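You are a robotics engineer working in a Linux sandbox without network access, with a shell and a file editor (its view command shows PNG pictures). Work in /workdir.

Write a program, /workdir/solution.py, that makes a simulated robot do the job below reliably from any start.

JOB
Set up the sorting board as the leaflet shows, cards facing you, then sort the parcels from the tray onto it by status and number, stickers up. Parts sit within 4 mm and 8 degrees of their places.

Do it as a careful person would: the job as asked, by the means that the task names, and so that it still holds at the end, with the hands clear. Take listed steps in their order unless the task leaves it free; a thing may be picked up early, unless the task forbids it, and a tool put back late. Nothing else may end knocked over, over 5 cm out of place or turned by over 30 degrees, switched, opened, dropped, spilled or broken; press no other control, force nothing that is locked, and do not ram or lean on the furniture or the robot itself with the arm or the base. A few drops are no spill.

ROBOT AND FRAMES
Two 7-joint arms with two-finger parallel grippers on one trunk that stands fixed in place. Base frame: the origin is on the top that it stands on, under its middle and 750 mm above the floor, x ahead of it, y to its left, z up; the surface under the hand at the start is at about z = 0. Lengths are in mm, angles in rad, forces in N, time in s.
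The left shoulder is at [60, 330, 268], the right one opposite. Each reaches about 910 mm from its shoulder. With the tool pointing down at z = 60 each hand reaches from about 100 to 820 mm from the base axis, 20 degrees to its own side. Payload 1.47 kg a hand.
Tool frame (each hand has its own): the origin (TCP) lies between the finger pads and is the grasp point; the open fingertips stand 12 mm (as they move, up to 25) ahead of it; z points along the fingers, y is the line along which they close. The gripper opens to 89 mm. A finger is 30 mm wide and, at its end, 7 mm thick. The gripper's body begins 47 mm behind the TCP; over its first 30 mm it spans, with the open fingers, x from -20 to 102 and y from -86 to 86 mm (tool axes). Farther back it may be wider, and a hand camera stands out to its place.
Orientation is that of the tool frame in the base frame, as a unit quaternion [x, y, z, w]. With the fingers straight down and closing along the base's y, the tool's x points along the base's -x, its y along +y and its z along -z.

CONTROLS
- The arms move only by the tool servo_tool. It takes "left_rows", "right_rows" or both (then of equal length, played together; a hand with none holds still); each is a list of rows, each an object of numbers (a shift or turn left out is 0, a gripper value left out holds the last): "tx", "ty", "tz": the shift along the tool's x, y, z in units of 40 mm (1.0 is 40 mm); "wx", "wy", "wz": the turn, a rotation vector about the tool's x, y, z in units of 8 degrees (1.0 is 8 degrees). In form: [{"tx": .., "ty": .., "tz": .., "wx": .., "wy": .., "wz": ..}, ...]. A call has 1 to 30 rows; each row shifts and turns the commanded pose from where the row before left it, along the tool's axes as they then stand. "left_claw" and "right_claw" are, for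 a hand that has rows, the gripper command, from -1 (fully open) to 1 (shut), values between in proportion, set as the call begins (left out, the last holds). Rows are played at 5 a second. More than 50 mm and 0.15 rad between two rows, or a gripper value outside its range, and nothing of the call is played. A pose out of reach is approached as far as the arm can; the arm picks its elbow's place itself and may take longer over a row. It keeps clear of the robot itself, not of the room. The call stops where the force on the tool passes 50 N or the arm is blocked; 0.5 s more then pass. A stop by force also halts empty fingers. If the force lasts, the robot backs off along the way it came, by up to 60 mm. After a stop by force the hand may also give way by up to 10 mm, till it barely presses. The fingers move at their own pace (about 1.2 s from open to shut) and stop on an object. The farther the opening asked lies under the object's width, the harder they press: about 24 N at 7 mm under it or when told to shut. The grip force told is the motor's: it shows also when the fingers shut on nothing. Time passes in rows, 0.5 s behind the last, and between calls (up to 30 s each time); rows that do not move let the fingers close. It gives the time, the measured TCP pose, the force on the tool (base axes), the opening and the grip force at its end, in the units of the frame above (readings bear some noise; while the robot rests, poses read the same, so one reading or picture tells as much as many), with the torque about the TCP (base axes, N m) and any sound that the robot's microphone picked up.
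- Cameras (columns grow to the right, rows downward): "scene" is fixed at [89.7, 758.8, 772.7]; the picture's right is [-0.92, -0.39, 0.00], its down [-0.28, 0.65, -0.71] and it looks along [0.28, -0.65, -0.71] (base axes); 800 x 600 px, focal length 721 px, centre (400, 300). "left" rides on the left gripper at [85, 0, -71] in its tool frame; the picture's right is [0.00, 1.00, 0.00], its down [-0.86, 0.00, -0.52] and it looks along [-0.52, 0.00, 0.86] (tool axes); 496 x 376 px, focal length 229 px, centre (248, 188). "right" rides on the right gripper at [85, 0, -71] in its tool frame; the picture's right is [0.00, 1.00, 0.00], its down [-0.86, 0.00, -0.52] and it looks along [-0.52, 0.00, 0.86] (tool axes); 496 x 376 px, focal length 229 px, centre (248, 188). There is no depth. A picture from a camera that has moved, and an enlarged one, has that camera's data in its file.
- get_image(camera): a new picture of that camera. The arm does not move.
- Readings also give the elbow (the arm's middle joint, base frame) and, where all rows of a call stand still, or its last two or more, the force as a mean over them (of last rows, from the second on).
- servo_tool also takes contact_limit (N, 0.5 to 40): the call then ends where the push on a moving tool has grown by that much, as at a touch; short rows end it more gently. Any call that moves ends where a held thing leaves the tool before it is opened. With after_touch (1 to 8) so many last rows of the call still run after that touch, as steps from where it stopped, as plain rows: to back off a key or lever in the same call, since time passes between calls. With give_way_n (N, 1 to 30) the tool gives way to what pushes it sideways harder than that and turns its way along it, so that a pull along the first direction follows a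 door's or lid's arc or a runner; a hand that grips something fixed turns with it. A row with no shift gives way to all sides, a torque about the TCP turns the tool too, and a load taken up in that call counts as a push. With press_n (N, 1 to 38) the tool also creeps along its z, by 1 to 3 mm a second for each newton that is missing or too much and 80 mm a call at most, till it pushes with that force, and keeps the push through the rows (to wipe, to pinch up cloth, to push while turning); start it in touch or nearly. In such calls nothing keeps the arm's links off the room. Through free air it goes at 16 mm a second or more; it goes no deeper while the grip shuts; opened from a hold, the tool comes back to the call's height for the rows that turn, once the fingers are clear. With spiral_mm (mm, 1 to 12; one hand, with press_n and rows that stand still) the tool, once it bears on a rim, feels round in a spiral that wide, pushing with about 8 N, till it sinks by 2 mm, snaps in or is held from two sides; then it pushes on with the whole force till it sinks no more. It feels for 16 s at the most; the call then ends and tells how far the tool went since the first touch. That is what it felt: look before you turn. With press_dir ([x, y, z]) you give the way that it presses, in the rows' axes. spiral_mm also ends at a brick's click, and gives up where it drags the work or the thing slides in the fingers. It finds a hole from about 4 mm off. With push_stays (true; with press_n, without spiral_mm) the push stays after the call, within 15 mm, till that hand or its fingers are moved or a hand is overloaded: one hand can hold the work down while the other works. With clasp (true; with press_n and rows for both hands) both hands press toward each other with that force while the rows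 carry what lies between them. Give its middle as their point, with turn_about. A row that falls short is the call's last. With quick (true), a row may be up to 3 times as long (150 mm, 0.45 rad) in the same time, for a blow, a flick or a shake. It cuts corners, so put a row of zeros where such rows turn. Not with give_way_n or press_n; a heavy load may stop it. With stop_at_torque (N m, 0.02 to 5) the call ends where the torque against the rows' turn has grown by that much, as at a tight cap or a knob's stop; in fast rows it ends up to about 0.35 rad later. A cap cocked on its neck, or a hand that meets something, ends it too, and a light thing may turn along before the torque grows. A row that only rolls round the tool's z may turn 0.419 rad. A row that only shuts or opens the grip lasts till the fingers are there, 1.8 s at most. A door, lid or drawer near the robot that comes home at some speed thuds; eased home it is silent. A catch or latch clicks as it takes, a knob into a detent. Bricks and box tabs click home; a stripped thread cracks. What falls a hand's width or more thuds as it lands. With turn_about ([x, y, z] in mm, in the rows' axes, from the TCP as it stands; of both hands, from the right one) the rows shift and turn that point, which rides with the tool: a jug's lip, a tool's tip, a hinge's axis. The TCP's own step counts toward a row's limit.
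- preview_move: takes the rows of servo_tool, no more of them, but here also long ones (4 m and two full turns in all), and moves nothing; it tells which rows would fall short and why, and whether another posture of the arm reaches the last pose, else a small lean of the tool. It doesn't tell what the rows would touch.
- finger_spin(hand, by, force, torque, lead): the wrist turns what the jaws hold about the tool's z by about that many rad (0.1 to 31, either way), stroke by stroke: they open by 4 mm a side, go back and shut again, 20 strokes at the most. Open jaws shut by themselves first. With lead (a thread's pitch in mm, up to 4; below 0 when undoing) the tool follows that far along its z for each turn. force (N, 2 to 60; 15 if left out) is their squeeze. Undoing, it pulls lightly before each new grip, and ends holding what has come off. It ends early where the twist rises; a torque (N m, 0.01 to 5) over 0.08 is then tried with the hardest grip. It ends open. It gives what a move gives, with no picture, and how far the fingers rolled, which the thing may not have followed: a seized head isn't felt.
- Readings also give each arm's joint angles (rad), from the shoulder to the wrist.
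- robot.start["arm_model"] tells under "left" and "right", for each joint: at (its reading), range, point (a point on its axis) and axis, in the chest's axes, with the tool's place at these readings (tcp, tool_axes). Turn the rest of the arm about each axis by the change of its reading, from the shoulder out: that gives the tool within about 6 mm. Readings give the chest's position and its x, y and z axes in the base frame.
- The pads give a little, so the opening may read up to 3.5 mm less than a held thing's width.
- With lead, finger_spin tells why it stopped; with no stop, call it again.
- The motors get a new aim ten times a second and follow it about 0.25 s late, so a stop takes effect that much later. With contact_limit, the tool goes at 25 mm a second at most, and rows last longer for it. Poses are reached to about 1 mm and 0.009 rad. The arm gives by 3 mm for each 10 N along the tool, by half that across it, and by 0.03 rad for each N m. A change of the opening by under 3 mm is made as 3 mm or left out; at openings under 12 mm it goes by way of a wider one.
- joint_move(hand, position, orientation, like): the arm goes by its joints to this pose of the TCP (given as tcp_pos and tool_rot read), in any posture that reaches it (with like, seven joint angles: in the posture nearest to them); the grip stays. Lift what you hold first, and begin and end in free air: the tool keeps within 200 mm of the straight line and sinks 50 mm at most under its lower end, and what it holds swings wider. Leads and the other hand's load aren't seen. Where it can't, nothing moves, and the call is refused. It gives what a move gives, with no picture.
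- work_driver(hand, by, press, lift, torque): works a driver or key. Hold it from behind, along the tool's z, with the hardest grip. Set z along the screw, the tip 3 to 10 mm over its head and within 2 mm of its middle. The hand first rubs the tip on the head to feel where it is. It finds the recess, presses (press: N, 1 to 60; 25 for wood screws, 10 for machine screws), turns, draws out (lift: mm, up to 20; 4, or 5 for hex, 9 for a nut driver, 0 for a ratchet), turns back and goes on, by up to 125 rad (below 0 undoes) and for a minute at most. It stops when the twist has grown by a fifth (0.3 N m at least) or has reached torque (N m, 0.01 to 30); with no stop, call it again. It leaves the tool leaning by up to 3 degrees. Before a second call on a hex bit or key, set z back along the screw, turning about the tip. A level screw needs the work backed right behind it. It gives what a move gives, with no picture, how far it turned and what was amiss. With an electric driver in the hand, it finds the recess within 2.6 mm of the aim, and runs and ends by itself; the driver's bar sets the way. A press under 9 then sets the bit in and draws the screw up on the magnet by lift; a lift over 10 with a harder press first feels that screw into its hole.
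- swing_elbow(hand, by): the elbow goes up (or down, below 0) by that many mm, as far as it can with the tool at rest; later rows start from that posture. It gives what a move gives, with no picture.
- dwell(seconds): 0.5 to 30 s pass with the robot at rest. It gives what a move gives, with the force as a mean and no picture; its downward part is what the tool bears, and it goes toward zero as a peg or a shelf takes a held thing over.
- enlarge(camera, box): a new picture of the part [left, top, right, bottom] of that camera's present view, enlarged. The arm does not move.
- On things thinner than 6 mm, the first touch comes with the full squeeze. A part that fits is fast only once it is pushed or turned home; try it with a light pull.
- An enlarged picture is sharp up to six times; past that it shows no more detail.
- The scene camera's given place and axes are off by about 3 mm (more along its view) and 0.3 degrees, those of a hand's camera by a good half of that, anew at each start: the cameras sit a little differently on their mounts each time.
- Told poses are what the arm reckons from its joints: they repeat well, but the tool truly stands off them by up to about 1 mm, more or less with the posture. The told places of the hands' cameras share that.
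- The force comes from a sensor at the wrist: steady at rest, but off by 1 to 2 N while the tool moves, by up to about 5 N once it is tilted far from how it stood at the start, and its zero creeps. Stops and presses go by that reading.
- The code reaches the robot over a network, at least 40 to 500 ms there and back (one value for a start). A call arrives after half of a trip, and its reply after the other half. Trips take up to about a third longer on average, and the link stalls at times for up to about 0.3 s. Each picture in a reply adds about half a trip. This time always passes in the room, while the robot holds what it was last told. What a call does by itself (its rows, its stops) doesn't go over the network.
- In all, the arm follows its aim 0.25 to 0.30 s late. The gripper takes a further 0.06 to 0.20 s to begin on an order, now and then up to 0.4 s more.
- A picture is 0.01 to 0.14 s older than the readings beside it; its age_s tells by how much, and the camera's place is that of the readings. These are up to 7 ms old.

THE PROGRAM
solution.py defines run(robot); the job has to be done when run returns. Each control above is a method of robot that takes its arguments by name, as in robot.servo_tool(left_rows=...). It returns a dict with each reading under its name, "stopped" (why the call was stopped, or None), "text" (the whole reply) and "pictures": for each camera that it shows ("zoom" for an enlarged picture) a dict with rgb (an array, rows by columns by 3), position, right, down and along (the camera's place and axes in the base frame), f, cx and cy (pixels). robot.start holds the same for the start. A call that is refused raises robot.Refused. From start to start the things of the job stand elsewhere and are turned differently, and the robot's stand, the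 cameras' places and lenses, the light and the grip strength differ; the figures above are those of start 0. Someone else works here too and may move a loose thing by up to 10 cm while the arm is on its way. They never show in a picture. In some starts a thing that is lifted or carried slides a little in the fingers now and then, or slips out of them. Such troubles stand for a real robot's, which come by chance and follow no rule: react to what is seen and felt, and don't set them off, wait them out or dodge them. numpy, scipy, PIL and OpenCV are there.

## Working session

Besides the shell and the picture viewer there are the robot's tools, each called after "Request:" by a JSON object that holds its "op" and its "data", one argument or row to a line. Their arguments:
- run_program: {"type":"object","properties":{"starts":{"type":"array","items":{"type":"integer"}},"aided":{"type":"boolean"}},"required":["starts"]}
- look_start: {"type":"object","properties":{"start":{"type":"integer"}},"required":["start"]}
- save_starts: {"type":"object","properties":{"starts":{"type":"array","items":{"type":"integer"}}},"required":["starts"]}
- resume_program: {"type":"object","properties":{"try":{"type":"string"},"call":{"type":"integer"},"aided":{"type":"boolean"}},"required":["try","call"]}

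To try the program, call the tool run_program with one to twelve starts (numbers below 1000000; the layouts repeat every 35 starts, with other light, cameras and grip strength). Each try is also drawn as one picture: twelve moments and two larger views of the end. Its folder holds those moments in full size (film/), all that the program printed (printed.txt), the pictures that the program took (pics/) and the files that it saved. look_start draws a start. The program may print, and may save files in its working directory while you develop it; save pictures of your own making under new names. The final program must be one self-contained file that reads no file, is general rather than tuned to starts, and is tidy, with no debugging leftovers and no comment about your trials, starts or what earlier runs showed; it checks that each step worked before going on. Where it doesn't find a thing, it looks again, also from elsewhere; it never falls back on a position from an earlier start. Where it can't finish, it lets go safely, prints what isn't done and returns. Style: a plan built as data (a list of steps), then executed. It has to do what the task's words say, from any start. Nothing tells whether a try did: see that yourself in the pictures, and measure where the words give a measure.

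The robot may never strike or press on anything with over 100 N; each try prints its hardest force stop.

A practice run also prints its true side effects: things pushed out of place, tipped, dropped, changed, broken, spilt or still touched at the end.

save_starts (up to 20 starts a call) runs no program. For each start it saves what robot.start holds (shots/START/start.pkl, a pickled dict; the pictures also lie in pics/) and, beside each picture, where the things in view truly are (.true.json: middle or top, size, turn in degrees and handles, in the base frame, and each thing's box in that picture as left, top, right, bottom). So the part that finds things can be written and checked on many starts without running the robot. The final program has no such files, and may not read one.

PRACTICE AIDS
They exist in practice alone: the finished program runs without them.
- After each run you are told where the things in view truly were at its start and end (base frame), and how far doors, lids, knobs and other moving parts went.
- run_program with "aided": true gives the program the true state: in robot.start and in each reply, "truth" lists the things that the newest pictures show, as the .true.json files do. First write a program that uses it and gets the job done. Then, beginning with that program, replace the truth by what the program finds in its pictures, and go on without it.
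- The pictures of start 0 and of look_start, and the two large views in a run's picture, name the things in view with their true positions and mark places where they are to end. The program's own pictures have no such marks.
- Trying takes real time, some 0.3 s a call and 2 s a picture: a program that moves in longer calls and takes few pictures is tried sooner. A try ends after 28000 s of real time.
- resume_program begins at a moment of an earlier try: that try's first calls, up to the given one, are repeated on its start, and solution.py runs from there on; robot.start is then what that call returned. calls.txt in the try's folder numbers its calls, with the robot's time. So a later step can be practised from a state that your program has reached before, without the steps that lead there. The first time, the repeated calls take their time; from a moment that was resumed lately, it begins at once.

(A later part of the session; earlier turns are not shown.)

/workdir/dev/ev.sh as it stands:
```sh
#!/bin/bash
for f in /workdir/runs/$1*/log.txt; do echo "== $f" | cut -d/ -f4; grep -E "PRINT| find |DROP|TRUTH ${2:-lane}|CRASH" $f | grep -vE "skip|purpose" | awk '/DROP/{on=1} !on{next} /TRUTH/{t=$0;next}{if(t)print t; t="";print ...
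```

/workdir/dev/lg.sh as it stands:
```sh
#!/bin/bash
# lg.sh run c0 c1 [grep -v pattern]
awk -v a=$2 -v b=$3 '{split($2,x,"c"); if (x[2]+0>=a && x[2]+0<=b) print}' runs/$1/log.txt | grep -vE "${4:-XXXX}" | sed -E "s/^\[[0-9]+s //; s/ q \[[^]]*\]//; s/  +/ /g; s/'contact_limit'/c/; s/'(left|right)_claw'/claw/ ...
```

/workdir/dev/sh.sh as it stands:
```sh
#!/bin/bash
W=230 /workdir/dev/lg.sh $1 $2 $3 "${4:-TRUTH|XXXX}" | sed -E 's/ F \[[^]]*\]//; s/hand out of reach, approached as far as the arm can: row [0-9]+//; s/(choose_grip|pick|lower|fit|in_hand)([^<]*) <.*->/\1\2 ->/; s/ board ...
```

Request:
{"op": "run_program", "data": {
  "starts": [15,19,3,11],
  "aided": true
}}

```text
start 15: the program ran to its end; ended at 937 s after 585 calls; force stops 2, the hardest at 50 N; side effects: none; picture: runs/048_start15/film.png
truly, at the start (base frame, mm): sorting board middle [369.0, -94.0, 16.0], turned -90.0 degrees; short divider middle [299.0, -364.0, 31.0], turned -89.0 degrees; short divider middle [299.0, -398.0, 31.0], turned -89.0 degrees; short divider middle [300.0, -432.0, 31.0], turned -89.0 degrees; short divider middle [301.0, -466.0, 31.0], turned -89.0 degrees; short divider middle [302.0, -500.0, 31.0], turned -89.0 degrees; lane card middle [506.0, -472.0, 43.0], turned -89.0 degrees; lane card middle [466.0, -385.0, 43.0], turned -89.0 degrees; lane card middle [504.0, -384.0, 43.0], turned -89.0 degrees; lane card middle [468.0, -472.0, 43.0], turned -89.0 degrees; small parcel middle [461.0, 193.0, 25.0], turned -91.0 degrees; small parcel middle [249.0, 349.0, 22.0], turned -86.0 degrees; small parcel middle [249.0, 193.0, 28.0], turned -91.0 degrees; small parcel middle [461.0, 271.0, 25.0], turned -94.0 degrees; small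 parcel middle [461.0, 427.0, 21.0], turned -93.0 degrees; small parcel middle [355.0, 349.0, 27.0], turned -88.0 degrees
truly, at the end (base frame, mm): sorting board middle [369.0, -94.0, 16.0], turned -90.0 degrees; short divider middle [355.0, 106.0, 37.0], turned -90.0 degrees; short divider middle [356.0, 7.0, 37.0], turned -90.0 degrees; short divider middle [356.0, -93.0, 37.0], turned -90.0 degrees; short divider middle [356.0, -193.0, 37.0], turned -90.0 degrees; short divider middle [357.0, -294.0, 37.0], turned -90.0 degrees; lane card middle [514.0, 56.0, 49.0], turned -91.0 degrees; lane card middle [515.0, -43.0, 49.0], turned -90.0 degrees; lane card middle [527.0, -350.0, 17.0], turned -88.0 degrees; lane card middle [463.0, -471.0, 43.0], turned -88.0 degrees; small parcel middle [461.0, 193.0, 25.0], turned -91.0 degrees; small parcel middle [249.0, 349.0, 22.0], turned -86.0 degrees; small parcel middle [249.0, 193.0, 28.0], turned -91.0 degrees; small parcel middle [461.0, 271.0, 25.0], turned -94.0 degrees; small parcel middle [461.0, 427.0, 21.0], turned -93.0 degrees; small parcel middle [355.0, 349.0, 27.0], turned -88.0 degrees

start 19: the program ran to its end; ended at 518 s after 390 calls; force stops 0; side effects: none; picture: runs/048_start19/film.png
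truly, at the start (base frame, mm): sorting board middle [319.0, -91.0, 16.0], turned -93.0 degrees; short divider middle [278.0, -376.0, 31.0], turned -87.0 degrees; short divider middle [280.0, -409.0, 31.0], turned -87.0 degrees; short divider middle [281.0, -443.0, 31.0], turned -87.0 degrees; short divider middle [283.0, -477.0, 31.0], turned -87.0 degrees; short divider middle [284.0, -511.0, 31.0], turned -87.0 degrees; lane card middle [488.0, -478.0, 43.0], turned -87.0 degrees; lane card middle [446.0, -392.0, 43.0], turned -87.0 degrees; lane card middle [484.0, -390.0, 43.0], turned -87.0 degrees; lane card middle [450.0, -480.0, 43.0], turned -87.0 degrees; small parcel middle [461.0, 193.0, 25.0], turned -91.0 degrees; small parcel middle [249.0, 349.0, 22.0], turned -86.0 degrees; small parcel middle [249.0, 193.0, 28.0], turned -91.0 degrees; small parcel middle [461.0, 271.0, 25.0], turned -94.0 degrees; small parcel middle [461.0, 427.0, 21.0], turned -93.0 degrees; small parcel middle [355.0, 349.0, 27.0], turned -88.0 degrees
truly, at the end (base frame, mm): sorting board middle [319.0, -91.0, 16.0], turned -93.0 degrees; short divider middle [318.0, 108.0, 37.0], turned -93.0 degrees; short divider middle [313.0, 8.0, 37.0], turned -93.0 degrees; short divider middle [307.0, -91.0, 37.0], turned -93.0 degrees; short divider middle [300.0, -191.0, 37.0], turned -93.0 degrees; short divider middle [294.0, -290.0, 37.0], turned -93.0 degrees; lane card middle [433.0, 65.0, 54.0], turned 177.0 degrees; lane card middle [446.0, -392.0, 43.0], turned -87.0 degrees; lane card middle [484.0, -391.0, 43.0], turned -87.0 degrees; lane card middle [450.0, -480.0, 43.0], turned -87.0 degrees; small parcel middle [461.0, 193.0, 25.0], turned -91.0 degrees; small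 parcel middle [249.0, 349.0, 22.0], turned -86.0 degrees; small parcel middle [249.0, 193.0, 28.0], turned -91.0 degrees; small parcel middle [461.0, 271.0, 25.0], turned -94.0 degrees; small parcel middle [461.0, 427.0, 21.0], turned -93.0 degrees; small parcel middle [355.0, 349.0, 27.0], turned -88.0 degrees

start 3: the program ran to its end; ended at 775 s after 504 calls; force stops 2, the hardest at 50 N; side effects: sort divider is still touched; sort card pending is still touched; picture: runs/048_start3/film.png
truly, at the start (base frame, mm): sorting board middle [317.0, 1.0, 16.0], turned -89.0 degrees; short divider middle [337.0, -264.0, 31.0], turned -88.0 degrees; short divider middle [339.0, -298.0, 31.0], turned -88.0 degrees; short divider middle [340.0, -332.0, 31.0], turned -88.0 degrees; short divider middle [342.0, -365.0, 31.0], turned -88.0 degrees; short divider middle [343.0, -399.0, 31.0], turned -88.0 degrees; lane card middle [547.0, -367.0, 43.0], turned -88.0 degrees; lane card middle [505.0, -281.0, 43.0], turned -88.0 degrees; lane card middle [543.0, -279.0, 43.0], turned -88.0 degrees; lane card middle [509.0, -368.0, 43.0], turned -88.0 degrees; small parcel middle [461.0, 293.0, 25.0], turned -91.0 degrees; small parcel middle [249.0, 449.0, 22.0], turned -86.0 degrees; small parcel middle [249.0, 293.0, 28.0], turned -91.0 degrees; small parcel middle [461.0, 371.0, 25.0], turned -94.0 degrees; small parcel middle [461.0, 527.0, 21.0], turned -93.0 degrees; small parcel middle [355.0, 449.0, 27.0], turned -88.0 degrees
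truly, at the end (base frame, mm): sorting board middle [317.0, 1.0, 16.0], turned -89.0 degrees; short divider middle [300.0, 201.0, 37.0], turned -89.0 degrees; short divider middle [400.0, -445.0, 363.0], turned -90.0 degrees; short divider middle [305.0, 1.0, 37.0], turned -89.0 degrees; short divider middle [307.0, -99.0, 37.0], turned -89.0 degrees; short divider middle [309.0, -199.0, 37.0], turned -89.0 degrees; lane card middle [479.0, -481.0, 366.0], turned 0.0 degrees; lane card middle [505.0, -280.0, 43.0], turned -88.0 degrees; lane card middle [543.0, -279.0, 43.0], turned -88.0 degrees; lane card middle [509.0, -368.0, 43.0], turned -88.0 degrees; small parcel middle [461.0, 293.0, 25.0], turned -91.0 degrees; small parcel middle [249.0, 449.0, 22.0], turned -86.0 degrees; small parcel middle [249.0, 293.0, 28.0], turned -91.0 degrees; small parcel middle [461.0, 371.0, 25.0], turned -94.0 degrees; small parcel middle [461.0, 527.0, 21.0], turned -93.0 degrees; small parcel middle [355.0, 449.0, 27.0], turned -88.0 degrees

start 11: the program ran to its end; ended at 832 s after 577 calls; force stops 1, the hardest at 50 N; side effects: none; picture: runs/048_start11/film.png
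truly, at the start (base frame, mm): sorting board middle [285.0, -5.0, 16.0], turned 2.0 degrees; short divider middle [320.0, -268.0, 31.0], turned -85.0 degrees; short divider middle [323.0, -302.0, 31.0], turned -85.0 degrees; short divider middle [326.0, -336.0, 31.0], turned -85.0 degrees; short divider middle [328.0, -370.0, 31.0], turned -85.0 degrees; short divider middle [331.0, -403.0, 31.0], turned -85.0 degrees; lane card middle [534.0, -363.0, 43.0], turned -85.0 degrees; lane card middle [488.0, -278.0, 43.0], turned -85.0 degrees; lane card middle [526.0, -275.0, 43.0], turned -85.0 degrees; lane card middle [496.0, -366.0, 43.0], turned -85.0 degrees; small parcel middle [461.0, 293.0, 25.0], turned -91.0 degrees; small parcel middle [249.0, 449.0, 22.0], turned -86.0 degrees; small parcel middle [249.0, 293.0, 28.0], turned -91.0 degrees; small parcel middle [461.0, 371.0, 25.0], turned -94.0 degrees; small parcel middle [461.0, 527.0, 21.0], turned -93.0 degrees; small parcel middle [355.0, 449.0, 27.0], turned -88.0 degrees
truly, at the end (base frame, mm): sorting board middle [285.0, -5.0, 16.0], turned 2.0 degrees; short divider middle [86.0, -25.0, 37.0], turned 3.0 degrees; short divider middle [186.0, -22.0, 37.0], turned 2.0 degrees; short divider middle [285.0, -18.0, 37.0], turned 2.0 degrees; short divider middle [386.0, -14.0, 37.0], turned 2.0 degrees; short divider middle [486.0, -10.0, 37.0], turned 2.0 degrees; lane card middle [130.0, 134.0, 49.0], turned 2.0 degrees; lane card middle [338.0, -90.0, 16.0], turned -164.0 degrees; lane card middle [527.0, -275.0, 43.0], turned -86.0 degrees; lane card middle [495.0, -366.0, 43.0], turned -86.0 degrees; small parcel middle [461.0, 293.0, 25.0], turned -91.0 degrees; small parcel middle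 [249.0, 449.0, 22.0], turned -86.0 degrees; small parcel middle [249.0, 293.0, 28.0], turned -91.0 degrees; small parcel middle [461.0, 371.0, 25.0], turned -94.0 degrees; small parcel middle [461.0, 527.0, 21.0], turned -93.0 degrees; small parcel middle [355.0, 449.0, 27.0], turned -88.0 degrees
```

```bash
cd /workdir; dev/ev.sh 048 | cut -c1-120; echo; W=150 dev/sh.sh 047_start30 122 150 | grep -E "in_hand|lower|pick|TRUTH"
```

```text
048_start11
c281 p90] DROP yellow card
c291 p96] (fallen yellow card, <340.1 -239.9 15 16.7 4.5 -9.3>)
c323 p104] TRUTH lane card 326 -335 11 0 90 80 5 70
c326 p104] PRINT yellow card: it had fallen over
c335 p110] (fallen yellow card, <326.2 -335.4 14.6 -0.1 1.9 0>)
c372 p118] TRUTH lane card 334 -15 49 93 0 80 5 70
c375 p118] PRINT yellow card: it had fallen over
c388 p127] (yellow card, <333.7 -16.1 83.7 -87.5 0 -0>)
c402 p130] TRUTH lane card 130 134 49 2 0 80 5 70
c417 p137] (blue card, <488 -277.5 76.7 94.5 0 0>)
c427 p138] TRUTH lane card 335 -94 39 -147 78 80 5 70
c427 p138] DROP blue card
c437 p144] (fallen blue card, <336 -94.5 45.7 32.5 20.7 14.7>)
c445 p147] PRINT blue card: the fallen blue card isn't where it was
c454 p153] (fallen blue card, <336.1 -94.5 45.7 32.5 20.7 14.7>)
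c462 p156] PRINT blue card: the fallen blue card isn't where it was
c471 p162] (fallen blue card, <336 -94.6 45.6 32.5 20.7 14.6>)
c479 p165] PRINT blue card: the fallen blue card isn't where it was
c488 p171] (fallen blue card, <336.3 -94.6 45.9 32.5 20.8 14.8>)
c496 p174] PRINT blue card: the fallen blue card isn't where it was
c505 p180] (fallen blue card, <336.2 -94.6 45.9 32.5 20.7 14.7>)
c513 p183] PRINT blue card: the fallen blue card isn't where it was
c522 p189] (fallen blue card, <336.1 -94.7 45.9 32.5 20.8 14.7>)
c542 p194] TRUTH lane card 338 -96 16 -164 90 80 5 70
c544 p194] PRINT blue card: the fingers met something
c553 p200] (fallen blue card, <339 -97.2 19.8 16.4 2.5 0>)
c573 p205] TRUTH lane card 338 -90 16 -164 90 80 5 70
c575 p205] PRINT blue card: stopped in row 11 (right hand): the force on the tool passed its limit at 50 N (th
c575 p205] PRINT FAILED blue card
048_start15
c204 p68] DROP yellow card
c223 p81] (tumbled yellow card, <467.7 102.3 53.9 134 89.7 43.4>)
c238 p85] TRUTH lane card 329 -42 49 180 0 80 5 70
c240 p85] PRINT yellow card: it had fallen over
c256 p96] (yellow card, <329.9 -40.4 83.2 -0.1 -0 -0>)
c270 p99] TRUTH lane card 514 56 49 -91 0 80 5 70
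c284 p106] (blue card, <466.5 -384.2 78.9 91.6 -0 0>)
c294 p107] TRUTH lane card 465 -153 54 -180 90 80 5 70
c294 p107] DROP blue card
c310 p117] (tumbled blue card, <466.4 -185.2 55.5 -116 -89.9 -153.3>)
c326 p121] TRUTH lane card 333 -43 49 0 0 80 5 70
c327 p121] PRINT blue card: it had fallen over
c343 p132] (blue card, <333.6 -40.6 83.8 -180 -0 -0>)
c366 p137] TRUTH lane card 515 -43 49 -90 0 80 5 70
c379 p144] (green card, <504.5 -382.7 77.8 91.5 0 -0>)
c389 p145] TRUTH lane card 541 -355 15 -89 112 80 5 70
c389 p145] DROP green card
c399 p151] (fallen green card, <542.8 -353.3 22.1 91.2 1.2 23.1>)
c411 p154] TRUTH lane card 543 -355 15 -89 111 80 5 70
c413 p154] PRINT green card: the fingers missed the fallen green card
c422 p160] (fallen green card, <544.5 -353.9 21.8 91 1 22.3>)
c443 p165] TRUTH lane card 527 -350 18 -88 117 80 5 70
c444 p165] PRINT green card: the fingers met something
c453 p171] (fallen green card, <529.3 -348.4 26.5 92.2 0.3 28.7>)
c474 p176] TRUTH lane card 522 -349 20 -88 120 80 5 70
c475 p176] PRINT green card: the fingers met something
c484 p182] (fallen green card, <523.9 -347.4 27.9 92 0.1 31.2>)
c505 p187] TRUTH lane card 521 -349 19 -88 119 80 5 70
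c506 p187] PRINT green card: the fingers met something
c515 p193] (fallen green card, <522.8 -347.4 27.5 92.3 -0 30.5>)
c528 p197] TRUTH lane card 528 -351 17 -89 114 80 5 70
c530 p197] PRINT green card: stopped in row 7 (right hand): the force on the tool passed its limit at 50 N (th
c539 p203] (fallen green card, <529.9 -348.9 24.3 91.7 0.5 25.7>)
c560 p208] TRUTH lane card 522 -350 19 -88 118 80 5 70
c561 p208] PRINT green card: the fingers met something
c570 p214] (fallen green card, <523.7 -348.7 26.7 92.2 0.3 29.4>)
c583 p218] TRUTH lane card 527 -350 17 -88 115 80 5 70
c585 p218] PRINT green card: stopped in row 3 (right hand): the force on the tool passed its limit at 50 N (th
c585 p218] PRINT FAILED green card
048_start19
c200 p66] DROP yellow card
c292 p128] PRINT yellow card: no yellow card is to be seen
c390 p196] PRINT yellow card: no yellow card is to be seen
c390 p196] PRINT FAILED yellow card
048_start3
c200 p66] DROP yellow card
c211 p72] (fallen yellow card, <371.7 41.8 21.6 1.9 1.4 0>)
c233 p77] TRUTH lane card 375 48 17 2 90 80 5 70
c234 p77] PRINT yellow card: stopped in row 9 (right hand): the force on the tool passed its limit at 50 N (th
c244 p83] (fallen yellow card, <373.3 48.4 21.8 1.7 1.4 0>)
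c265 p88] TRUTH lane card 379 54 17 2 90 80 5 70
c267 p88] PRINT yellow card: stopped in row 9 (right hand): the force on the tool passed its limit at 50 N (th
c277 p94] (fallen yellow card, <377.4 54.6 23.3 1.5 0.6 1.7>)
c298 p99] TRUTH lane card 379 65 17 1 90 80 5 70
c300 p99] PRINT yellow card: the fingers met something
c310 p105] (fallen yellow card, <377.8 66.5 24.9 -178.8 1.1 0>)
c322 p108] TRUTH lane card 379 63 46 1 90 80 5 70
c322 p108] PRINT yellow card: stopped in row 3 (right hand): the held thing left the tool; the commanded pose 
c412 p167] TRUTH lane card 478 -482 366 0 89 80 5 70
c415 p170] PRINT yellow card: no yellow card is to be seen
c502 p225] TRUTH lane card 479 -481 366 0 89 80 5 70
c504 p227] PRINT yellow card: no yellow card is to be seen
c504 p227] PRINT FAILED yellow card

c126 p40] pick divider -> <302.5 -431.2 52.3 3.1 0 0>
c131 p42] in_hand divider -> <-53.4 0 9.3 0 0 0>
c134 p42] lower -> 15.68
c142 p44] in_hand divider -> <-53.2 0 11 0 0 0>
c145 p44] lower -> 18.00
```

```bash
cd /workdir; ls; ls dev dev/src; wc -l dev/src/*; cat dev/mk.sh; cat dev/sh.sh
```

```text
__pycache__
dev
pics
runs
shots
solution.py
start0
dev:
a.png
b.png
c1.py
c2.py
c3.py
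cal1.py
coll.py
dr.py
drop.py
ed.py
ev.sh
held.py
k.py
lg.sh
lib0.py
list.py
m0.png
m12.png
m18.png
m6.png
meas1.py
meas2.py
mk.sh
mont.py
mp.py
off.py
pics.py
pr.sh
probe.py
r.py
res.py
sh.sh
slides.py
slips.py
sm.sh
src
st.py
t1.py
t2.py
t3.py
t4.py
t5.py
t6.py
t7.py
t8.py
t9.py
t_reach.py
t_survey.py
trace.py
v.py

dev/src:
00_head.py
05_const.py
10_geom.py
20_view.py
30_board.py
40_parts.py
45_fallen.py
50_arm.py
60_job.py
   17 dev/src/00_head.py
   23 dev/src/05_const.py
   49 dev/src/10_geom.py
  320 dev/src/20_view.py
   63 dev/src/30_board.py
  254 dev/src/40_parts.py
  240 dev/src/45_fallen.py
  179 dev/src/50_arm.py
  452 dev/src/60_job.py
 1597 total
#!/bin/bash
cd /workdir; cat dev/src/*.py "$@" > solution.py; python3 -m py_compile solution.py && wc -l solution.py
#!/bin/bash
W=230 /workdir/dev/lg.sh $1 $2 $3 "${4:-TRUTH|XXXX}" | sed -E 's/ F \[[^]]*\]//; s/hand out of reach, approached as far as the arm can: row [0-9]+//; s/(choose_grip|pick|lower|fit|in_hand)([^<]*) <.*->/\1\2 ->/; s/ board <.*//' | cut -c1-${W:-140}
```

```bash
cd /workdir; cat dev/src/00_head* dev/src/05_const* dev/src/10_geom* dev/src/20_view*
```

```text
"""Sets up the sorting board and sorts the parcels onto it."""

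from collections import Counter
from dataclasses import dataclass, replace
from functools import lru_cache
from itertools import chain, islice, product, tee
from typing import Callable

import cv2
import numpy as np
from scipy.ndimage import gaussian_filter1d
from scipy.optimize import least_squares
from scipy.spatial.transform import Rotation


class Trouble(Exception):
    """Something didn't go as it should."""


# ---------------------------------------------------------------- the kit (mm)

# The board's frame lies under its middle, with x toward the card rail.
BOARD_HALF = (160.0, 215.0)
MAT_Z = 14.3
BOX = (77.0, 59.0)
ROW_X = (72.0, -12.0, -96.0)
LANE_Y = (150.0, 50.0, -50.0, -150.0)
DIVIDER_X, DIVIDER_Y = -12.8, (200.0, 100.0, 0.0, -100.0, -200.0)
CARD_X = 145.0
RAIL_Z = 32.0
RACK_Z = 8.0
TRAY_Z = 3.0
STICKER, STICKER_PANEL, CARD_PANEL = (27.7, 42.8), (23.1, 38.2), (72.0, 48.0)
STICKER_TO_END, LABEL_TO_END = 17.7, 3.7
MAT_COLOUR = np.array([0.96, 1.01, 1.03])
STATUSES = ("yellow", "blue", "green", "red")
HUES = {"yellow": 47, "blue": 214, "green": 128, "red": 2, "navy": 232, "cardboard": 37}
DIGITS = (((0.3, 0.2), (0.62, 0.0), (0.5, 1.0)),
          ((0.1, 0.25), (0.4, 0.0), (0.8, 0.05), (0.92, 0.3), (0.0, 1.0), (1.0, 0.98)),
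          ((0.15, 0.05), (0.9, 0.0), (0.5, 0.42), (0.95, 0.65), (0.65, 0.98), (0.0, 0.95)))

# ---------------------------------------------------------------- poses

def frame(x=0.0, y=0.0, z=0.0, yaw=0.0, pitch=0.0, roll=0.0):
    """A pose as a 4 x 4 matrix, from mm and degrees."""
    pose = np.eye(4)
    pose[:3, :3] = Rotation.from_euler("ZYX", [yaw, pitch, roll], degrees=True).as_matrix()
    pose[:3, 3] = x, y, z
    return pose


def inverse(pose):
    return np.linalg.inv(pose)


def apply(pose, points):
    return np.asarray(points, float) @ pose[:3, :3].T + pose[:3, 3]


def yaw_of(pose):
    """The heading of a pose, taken from its y axis so that pitch leaves it alone."""
    return np.degrees(np.arctan2(-pose[0, 1], pose[1, 1]))


def tilt_of(pose):
    return np.degrees(np.arccos(np.clip(pose[2, 2], -1, 1)))


def wrap(degrees):
    return (degrees + 180) % 360 - 180


def gap(a, b):
    """How far two poses lie apart: mm and degrees."""
    turn = Rotation.from_matrix(a[:3, :3].T @ b[:3, :3]).magnitude()
    return np.linalg.norm(a[:3, 3] - b[:3, 3]), np.degrees(turn)


def at_height(pose, z):
    return frame(z=z - pose[2, 3]) @ pose


def upright(pose):
    return frame(*pose[:3, 3], yaw=yaw_of(pose))


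def grid(xs, ys, z=0.0):
    return np.stack(np.broadcast_arrays(np.asarray(xs)[:, None], np.asarray(ys)[None, :], z), -1)


# ---------------------------------------------------------------- pictures

@dataclass(eq=False)
class View:
    """A picture with the pose (axes right, down, along) and the lens of its camera."""
    rgb: np.ndarray
    pose: np.ndarray
    f: float
    centre: np.ndarray

    @classmethod
    def of(cls, picture, mount=np.eye(4), balance=1.0):
        pose = frame(*picture["position"])
        axes = np.column_stack([picture["right"], picture["down"], picture["along"]])
        pose[:3, :3] = Rotation.from_matrix(axes).as_matrix()
        rgb = (np.asarray(picture["rgb"]) * balance).astype(np.float32)
        return cls(rgb, pose @ mount, picture["f"], np.array([picture["cx"], picture["cy"]]))

    @property
    def origin(self):
        return self.pose[:3, 3]

    def project(self, points):
        local = apply(inverse(self.pose), points)
        return self.centre + self.f * local[..., :2] / np.maximum(local[..., 2:], 1.0)

    def sample(self, points):
        """The colours seen toward these points; NaN outside the picture."""
        pixels = np.clip(self.project(points) - 0.5, -99, 9999).astype(np.float32)
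        flat = pixels.reshape(len(pixels), -1, 2)
        colours = cv2.remap(self.rgb, flat, None, cv2.INTER_LINEAR, borderValue=(np.nan,) * 3)
        return colours.reshape(*pixels.shape[:-1], 3)

    def cast(self, points, plane):
        """Where the lines of sight through these points meet the xy plane of a pose."""
        rays = np.asarray(points) - self.origin
        return self.origin + rays * ((plane[:3, 3] - self.origin) @ plane[:3, 2] / (rays @ plane[:3, 2]))[..., None]

    def patches(self, level):
        """The corners, in pixels, of the four-sided patches in which a level stands above its surroundings."""
        level = np.log(cv2.GaussianBlur(level, (0, 0), 0.7) + 12)
        groups = []
        for threshold in np.arange(level.min() + 0.3, level.max(), 0.1):
            for hull in map(cv2.convexHull, outlines(level > threshold, 120)):
                moments = cv2.moments(hull)
                skew = np.linalg.cholesky([[moments["mu20"], moments["mu11"]], [moments["mu11"], moments["mu02"]]])
                square = (hull[:, 0] @ inverse(skew).T * 1000).astype(np.float32)
                corners = cv2.boxPoints(cv2.minAreaRect(square)) @ skew.T / 1000 + 0.5
                if moments["m00"] > 0.87 * cv2.contourArea(corners.astype(np.float32)):
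                    gather(groups, corners, lambda other: np.abs(np.sort(other, 0) - np.sort(corners, 0)).max() < 6)
        return [group[len(group) // 2] for group in groups if len(group) > 1]

    def poses_of(self, corners, size):
        """Every pose at which a rectangle of this size would show its upper side with these corners."""
        model = np.array([(-1, -1, 0), (-1, 1, 0), (1, 1, 0), (1, -1, 0)]) * (*size, 0) / 2
        for first in range(4):
            rays = (np.roll(corners, first, axis=0) - self.centre) / self.f
            _, turns, shifts, _ = cv2.solvePnPGeneric(model, rays, np.eye(3), None, flags=cv2.SOLVEPNP_IPPE)
            for turn, shift in zip(turns, shifts):
                pose = frame(*shift.ravel())
                pose[:3, :3] = cv2.Rodrigues(turn)[0]
                yield self.pose @ pose


def outlines(mask, least_area):
    contours = cv2.findContours(mask.astype(np.uint8), cv2.RETR_LIST, cv2.CHAIN_APPROX_SIMPLE)[0]
    return [contour for contour in contours if -cv2.contourArea(contour, oriented=True) >= least_area]


def gather(groups, item, is_like):
    """Adds an item to the first group whose first member it is like, or else to a new group."""
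    group = next((group for group in groups if is_like(group[0])), None)
    if group is None:
        groups.append([item])
    else:
        group.append(item)


class Chart:
    """A view redrawn to scale on the xy plane of a pose: rows run along x, columns along y."""

    def __init__(self, view, plane, half_x, half_y, pitch):
        self.plane, self.pitch, self.corner = plane, pitch, -np.array([half_x, half_y], float)
        points = grid(np.arange(-half_x, half_x + 1e-6, pitch), np.arange(-half_y, half_y + 1e-6, pitch))
        colours = view.sample(apply(plane, points))
        self.seen = np.isfinite(colours[..., 0])
        self.rgb = np.nan_to_num(colours)

    def pose_at(self, row, column, yaw=0.0):
        return self.plane @ frame(*(self.corner + self.pitch * np.array([row, column])), yaw=yaw)

    def edges(self):
        """From 0 where the colour is even to 1 at a clear edge."""
        slopes = np.concatenate(np.gradient(np.log(self.rgb + 12), axis=(0, 1)), axis=-1)
        return np.minimum(4 * np.linalg.norm(slopes, axis=-1), 1) * cv2.erode(self.seen.astype(np.uint8), None)

    def blobs(self, mask, least_area):
        """Each patch of a mask as a rectangle: pose (x lengthwise), length, width, how full it is."""
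        for contour in outlines(mask, least_area / self.pitch ** 2):
            corners = cv2.boxPoints(cv2.minAreaRect(contour))[:, ::-1]
            short, long = sorted((corners[1] - corners[0], corners[2] - corners[1]), key=np.linalg.norm)
            length, width = np.linalg.norm(long), np.linalg.norm(short)
            pose = self.pose_at(*corners.mean(0), np.degrees(np.arctan2(long[1], long[0])))
            full = cv2.contourArea(cv2.convexHull(contour)) / (length * width)
            yield pose, (length + 1) * self.pitch, (width + 1) * self.pitch, full

    def rectangles(self, level, lengths, widths, fullness):
        """The rectangles of a size within these bounds in which a level stands above its surroundings."""
        level = np.log(cv2.GaussianBlur(level, (0, 0), 0.7) + 12)
        groups = []
        for threshold in np.arange(level.min() + 0.05, level.max(), 0.07):
            for pose, length, width, full in self.blobs(level > threshold, 0.4 * lengths[0] * widths[0]):
                if lengths[0] < length < lengths[1] and widths[0] < width < widths[1] and full > fullness:
                    gather(groups, pose, lambda other: gap(other, pose)[0] < 15)
        return [group[len(group) // 2] for group in groups]


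def paleness(rgb):
    """High on white and pastel, low on dark or strong colours."""
    return rgb.min(-1)


def whiteness(rgb):
    """The same, and low on wood too."""
    return np.clip(2 * rgb[..., 2] - rgb[..., 0], 0.4 * paleness(rgb), paleness(rgb))


def greyness(rgb):
    """High on black and white alike, low on cardboard."""
    return 255 * (rgb[..., 2] + 8) / (rgb[..., 0] + 8)


def tint(rgb, colour):
    """How strongly this colour shows; 0 on greys and on other hues."""
    plane = (rgb @ np.exp(2j * np.pi / 3 * np.arange(3))) * np.exp(-1j * np.radians(HUES[colour]))
    return np.maximum(plane.real - np.abs(plane.imag), 0)


def purity(rgb, colour):
    """The same, whatever the light."""
    return tint(rgb, colour) / (rgb.max(-1) + 1)


def has_status(chart, colour):
    """Whether a chart is mostly of this colour, rather than grey or of another status."""
    rgb = np.median(chart.rgb, axis=(0, 1))
    return tint(rgb, colour) >= max(0.08 * rgb.max(), *(tint(rgb, status) for status in STATUSES))


def is_cardboard(rgb):
    return purity(rgb, "cardboard") > 0.2


def digit_scores(ink, width, height, stroke):
    """How well a 1, a 2 and a 3 of this size in pixels match somewhere in a chart of ink."""
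    page = np.ascontiguousarray(ink[::-1, ::-1], np.float32)
    size = np.array([width + 2.2 * stroke, height + 2 * stroke]).astype(int)
    scores = np.zeros(len(DIGITS))
    for (index, digit), wide, tall, slant in product(enumerate(DIGITS), (0.85, 1.1), (0.92, 1.04), (-0.1, 0, 0.1)):
        points = (np.array(digit) - 0.5) @ [[width * wide, 0], [height * slant, height * tall]] + size / 2
        stencil = np.zeros(size[::-1], np.float32)
        cv2.polylines(stencil, [np.round(points).astype(np.int32)], False, 1.0, stroke)
        stencil = cv2.GaussianBlur(stencil, (0, 0), stroke / 4)
        scores[index] = max(scores[index], cv2.matchTemplate(page, stencil, cv2.TM_CCOEFF_NORMED).max())
    return scores


@dataclass
class Lines:
    """Short pieces of straight line on a thing: middles, directions across and along."""
    points: np.ndarray
    across: np.ndarray
    along: np.ndarray

    @classmethod
    def rectangle(cls, length, width, spacing, margin):
        """The outline of a rectangle, with the cross directions pointing outward."""
        pieces = []
        for (out, side, half, span), sign in product(((0, 1, length / 2, width), (1, 0, width / 2, length)), (-1, 1)):
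            across, along = sign * np.eye(3)[out], np.eye(3)[side]
            end = max(span / 2 - margin, 0.5)
            pieces += [(across * half + along * at, across, along)
                       for at in np.linspace(-end, end, max(3, int(2 * end / spacing) + 1))]
        return cls(*map(np.array, zip(*pieces)))

    @classmethod
    def join(cls, many):
        return cls(*(np.concatenate(arrays) for arrays in zip(*((m.points, m.across, m.along) for m in many))))

    def moved(self, pose):
        return Lines(apply(pose, self.points), self.across @ pose[:3, :3].T, self.along @ pose[:3, :3].T)

    def per_side(self):
        """How many pieces face toward +x, -x, +y and -y."""
        return (self.across @ np.array([[1, -1, 0, 0], [0, 0, 1, -1], [0, 0, 0, 0]]) > 0.7).sum(0)

    def __getitem__(self, chosen):
        return Lines(self.points[chosen], self.across[chosen], self.along[chosen])

    def __len__(self):
        return len(self.points)


@dataclass
class Sighting:
    """Pieces of line on a thing, and the lines of sight along which a camera saw them."""
    lines: Lines
    camera: np.ndarray
    rays: np.ndarray

    def misses(self, pose, mount=np.eye(4)):
        """By how many mm, at its end, each line of sight is off its line, were the thing at this pose."""
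        camera = inverse(pose) @ self.camera @ mount
        normals = np.cross(self.lines.points - camera[:3, 3], self.lines.along)
        return (self.rays @ camera[:3, :3].T * normals).sum(1) / np.linalg.norm(normals, axis=1)

    def agreeing(self, pose, within):
        good = np.abs(self.misses(pose)) < within
        return Sighting(self.lines[good], self.camera, self.rays[good])


PROBE_STEP = 0.1


@dataclass
class Marks:
    """Lines on a thing, the score by which they are recognised, and the length of each piece."""
    lines: Lines
    score: Callable
    run: float

    def moved(self, pose, every=1):
        return replace(self, lines=self.lines[::every].moved(pose))

    def facing(self, direction, least):
        """Those of the marks that face this way, by at least this cosine."""
        return replace(self, lines=self.lines[self.lines.across @ direction > least])

    def probe(self, view, pose, reach):
        """Searches across each piece, up to `reach` mm along x and y, for the place that scores best."""
        reaches = np.abs(self.lines.across[:, :2]) @ np.broadcast_to(reach, 2)
        offsets = np.arange(-reaches.max() - 3, reaches.max() + 3.01, PROBE_STEP)
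        placed = self.lines.moved(pose)
        across = placed.points[:, None] + offsets[:, None] * placed.across[:, None]
        strips = across[:, :, None] + np.linspace(-0.5, 0.5, 7)[:, None] * self.run * placed.along[:, None, None]
        scores = np.nan_to_num(self.score(view.sample(strips).mean(2)), nan=-1)
        scores[np.abs(offsets) > reaches[:, None]] = -1
        rows, best = np.arange(len(self.lines)), scores.argmax(1)
        before, peak, after = (scores[rows, best + shift] for shift in (-1, 0, 1))
        found = (peak > 0) & (before > -1) & (after > -1)
        fraction = 0.5 * (after - before) / (2 * peak - before - after + 1e-9)
        points = across[rows, best] + PROBE_STEP * fraction[:, None] * placed.across
        return Sighting(self.lines[found], view.pose, apply(inverse(view.pose), points[found]))


def smoothed(profiles, mm, order=0):
    return gaussian_filter1d(profiles, mm / PROBE_STEP, axis=1, order=order, truncate=3) / PROBE_STEP ** order


def beside(profiles, mm):
    return np.roll(profiles, -round(mm / PROBE_STEP), axis=1)


def white_line(colours):
    level = smoothed(np.log(colours.mean(-1) + 5), 0.5)
    before, after = beside(level, -2.5), beside(level, 2.5)
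    height = level - (before + after) / 2
    return np.where(np.abs(before - after) < 0.7 * height, height - 0.1, -0.5)


def falling(level_of, least):
    """Scores the edge where a level falls off outward, by at least this share of itself."""
    def score(colours):
        level = smoothed(level_of(colours), 0.2)
        inside, outside = beside(level, -1.0), beside(level, 1.0)
        slope = np.linalg.norm(smoothed(colours, 0.2, order=1), axis=-1) * (smoothed(level, 0.2, order=1) < 0)
        return slope * (inside - outside) * (inside - outside > least * (inside + 10))
    return score


def panel_edge(colour):
    """Scores the edge where a pale panel first gives way to a border of this colour."""
    def score(colours):
        pale, pure = smoothed(paleness(colours), 0.3), smoothed(purity(colours, colour), 0.3)
        on_panel = beside(pale, -1.0) > 0.82 * np.fmax.accumulate(pale, axis=1)
        at_border = beside(pure, 1.0) > 1.15 * beside(np.fmax.accumulate(pure, axis=1), -1.0)
        return falling(paleness, 0.15)(colours) * on_panel * at_border
    return score


def fit(view, pose, many_marks, reaches, slack):
    """The pose at which a view shows these marks, and the sightings that bear it out.

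    The slack says how freely x, y, z, yaw, pitch and roll may differ from the pose expected.
    """
    slack, change = np.asarray(slack, float), np.zeros(6)

    def changed(by):
        return pose @ frame(*(by * slack))

    def errors(by):
        return np.concatenate([sighting.misses(changed(by)) for sighting in sightings] + [0.1 * by])

    for reach in reaches:
        sightings = [marks.probe(view, changed(change), reach) for marks in many_marks]
        for loss in ("soft_l1", "cauchy"):
            change = least_squares(errors, change, loss=loss, f_scale=0.3, max_nfev=25, xtol=1e-3, ftol=1e-4).x
    return changed(change), [sighting.agreeing(changed(change), 0.6) for sighting in sightings]


def support(sightings):
    """How many pieces of line that face toward +x, -x, +y and -y were seen."""
    return sum(sighting.lines.per_side() for sighting in sightings)


def best_fit(view, poses, many_marks, reaches, slack):
    """Of the fits that start at these poses, the one that is best borne out."""
    fits = [fit(view, pose, many_marks, reaches, slack) for pose in poses]
    return max(fits, key=lambda result: np.sqrt(support(result[1])).sum())
```

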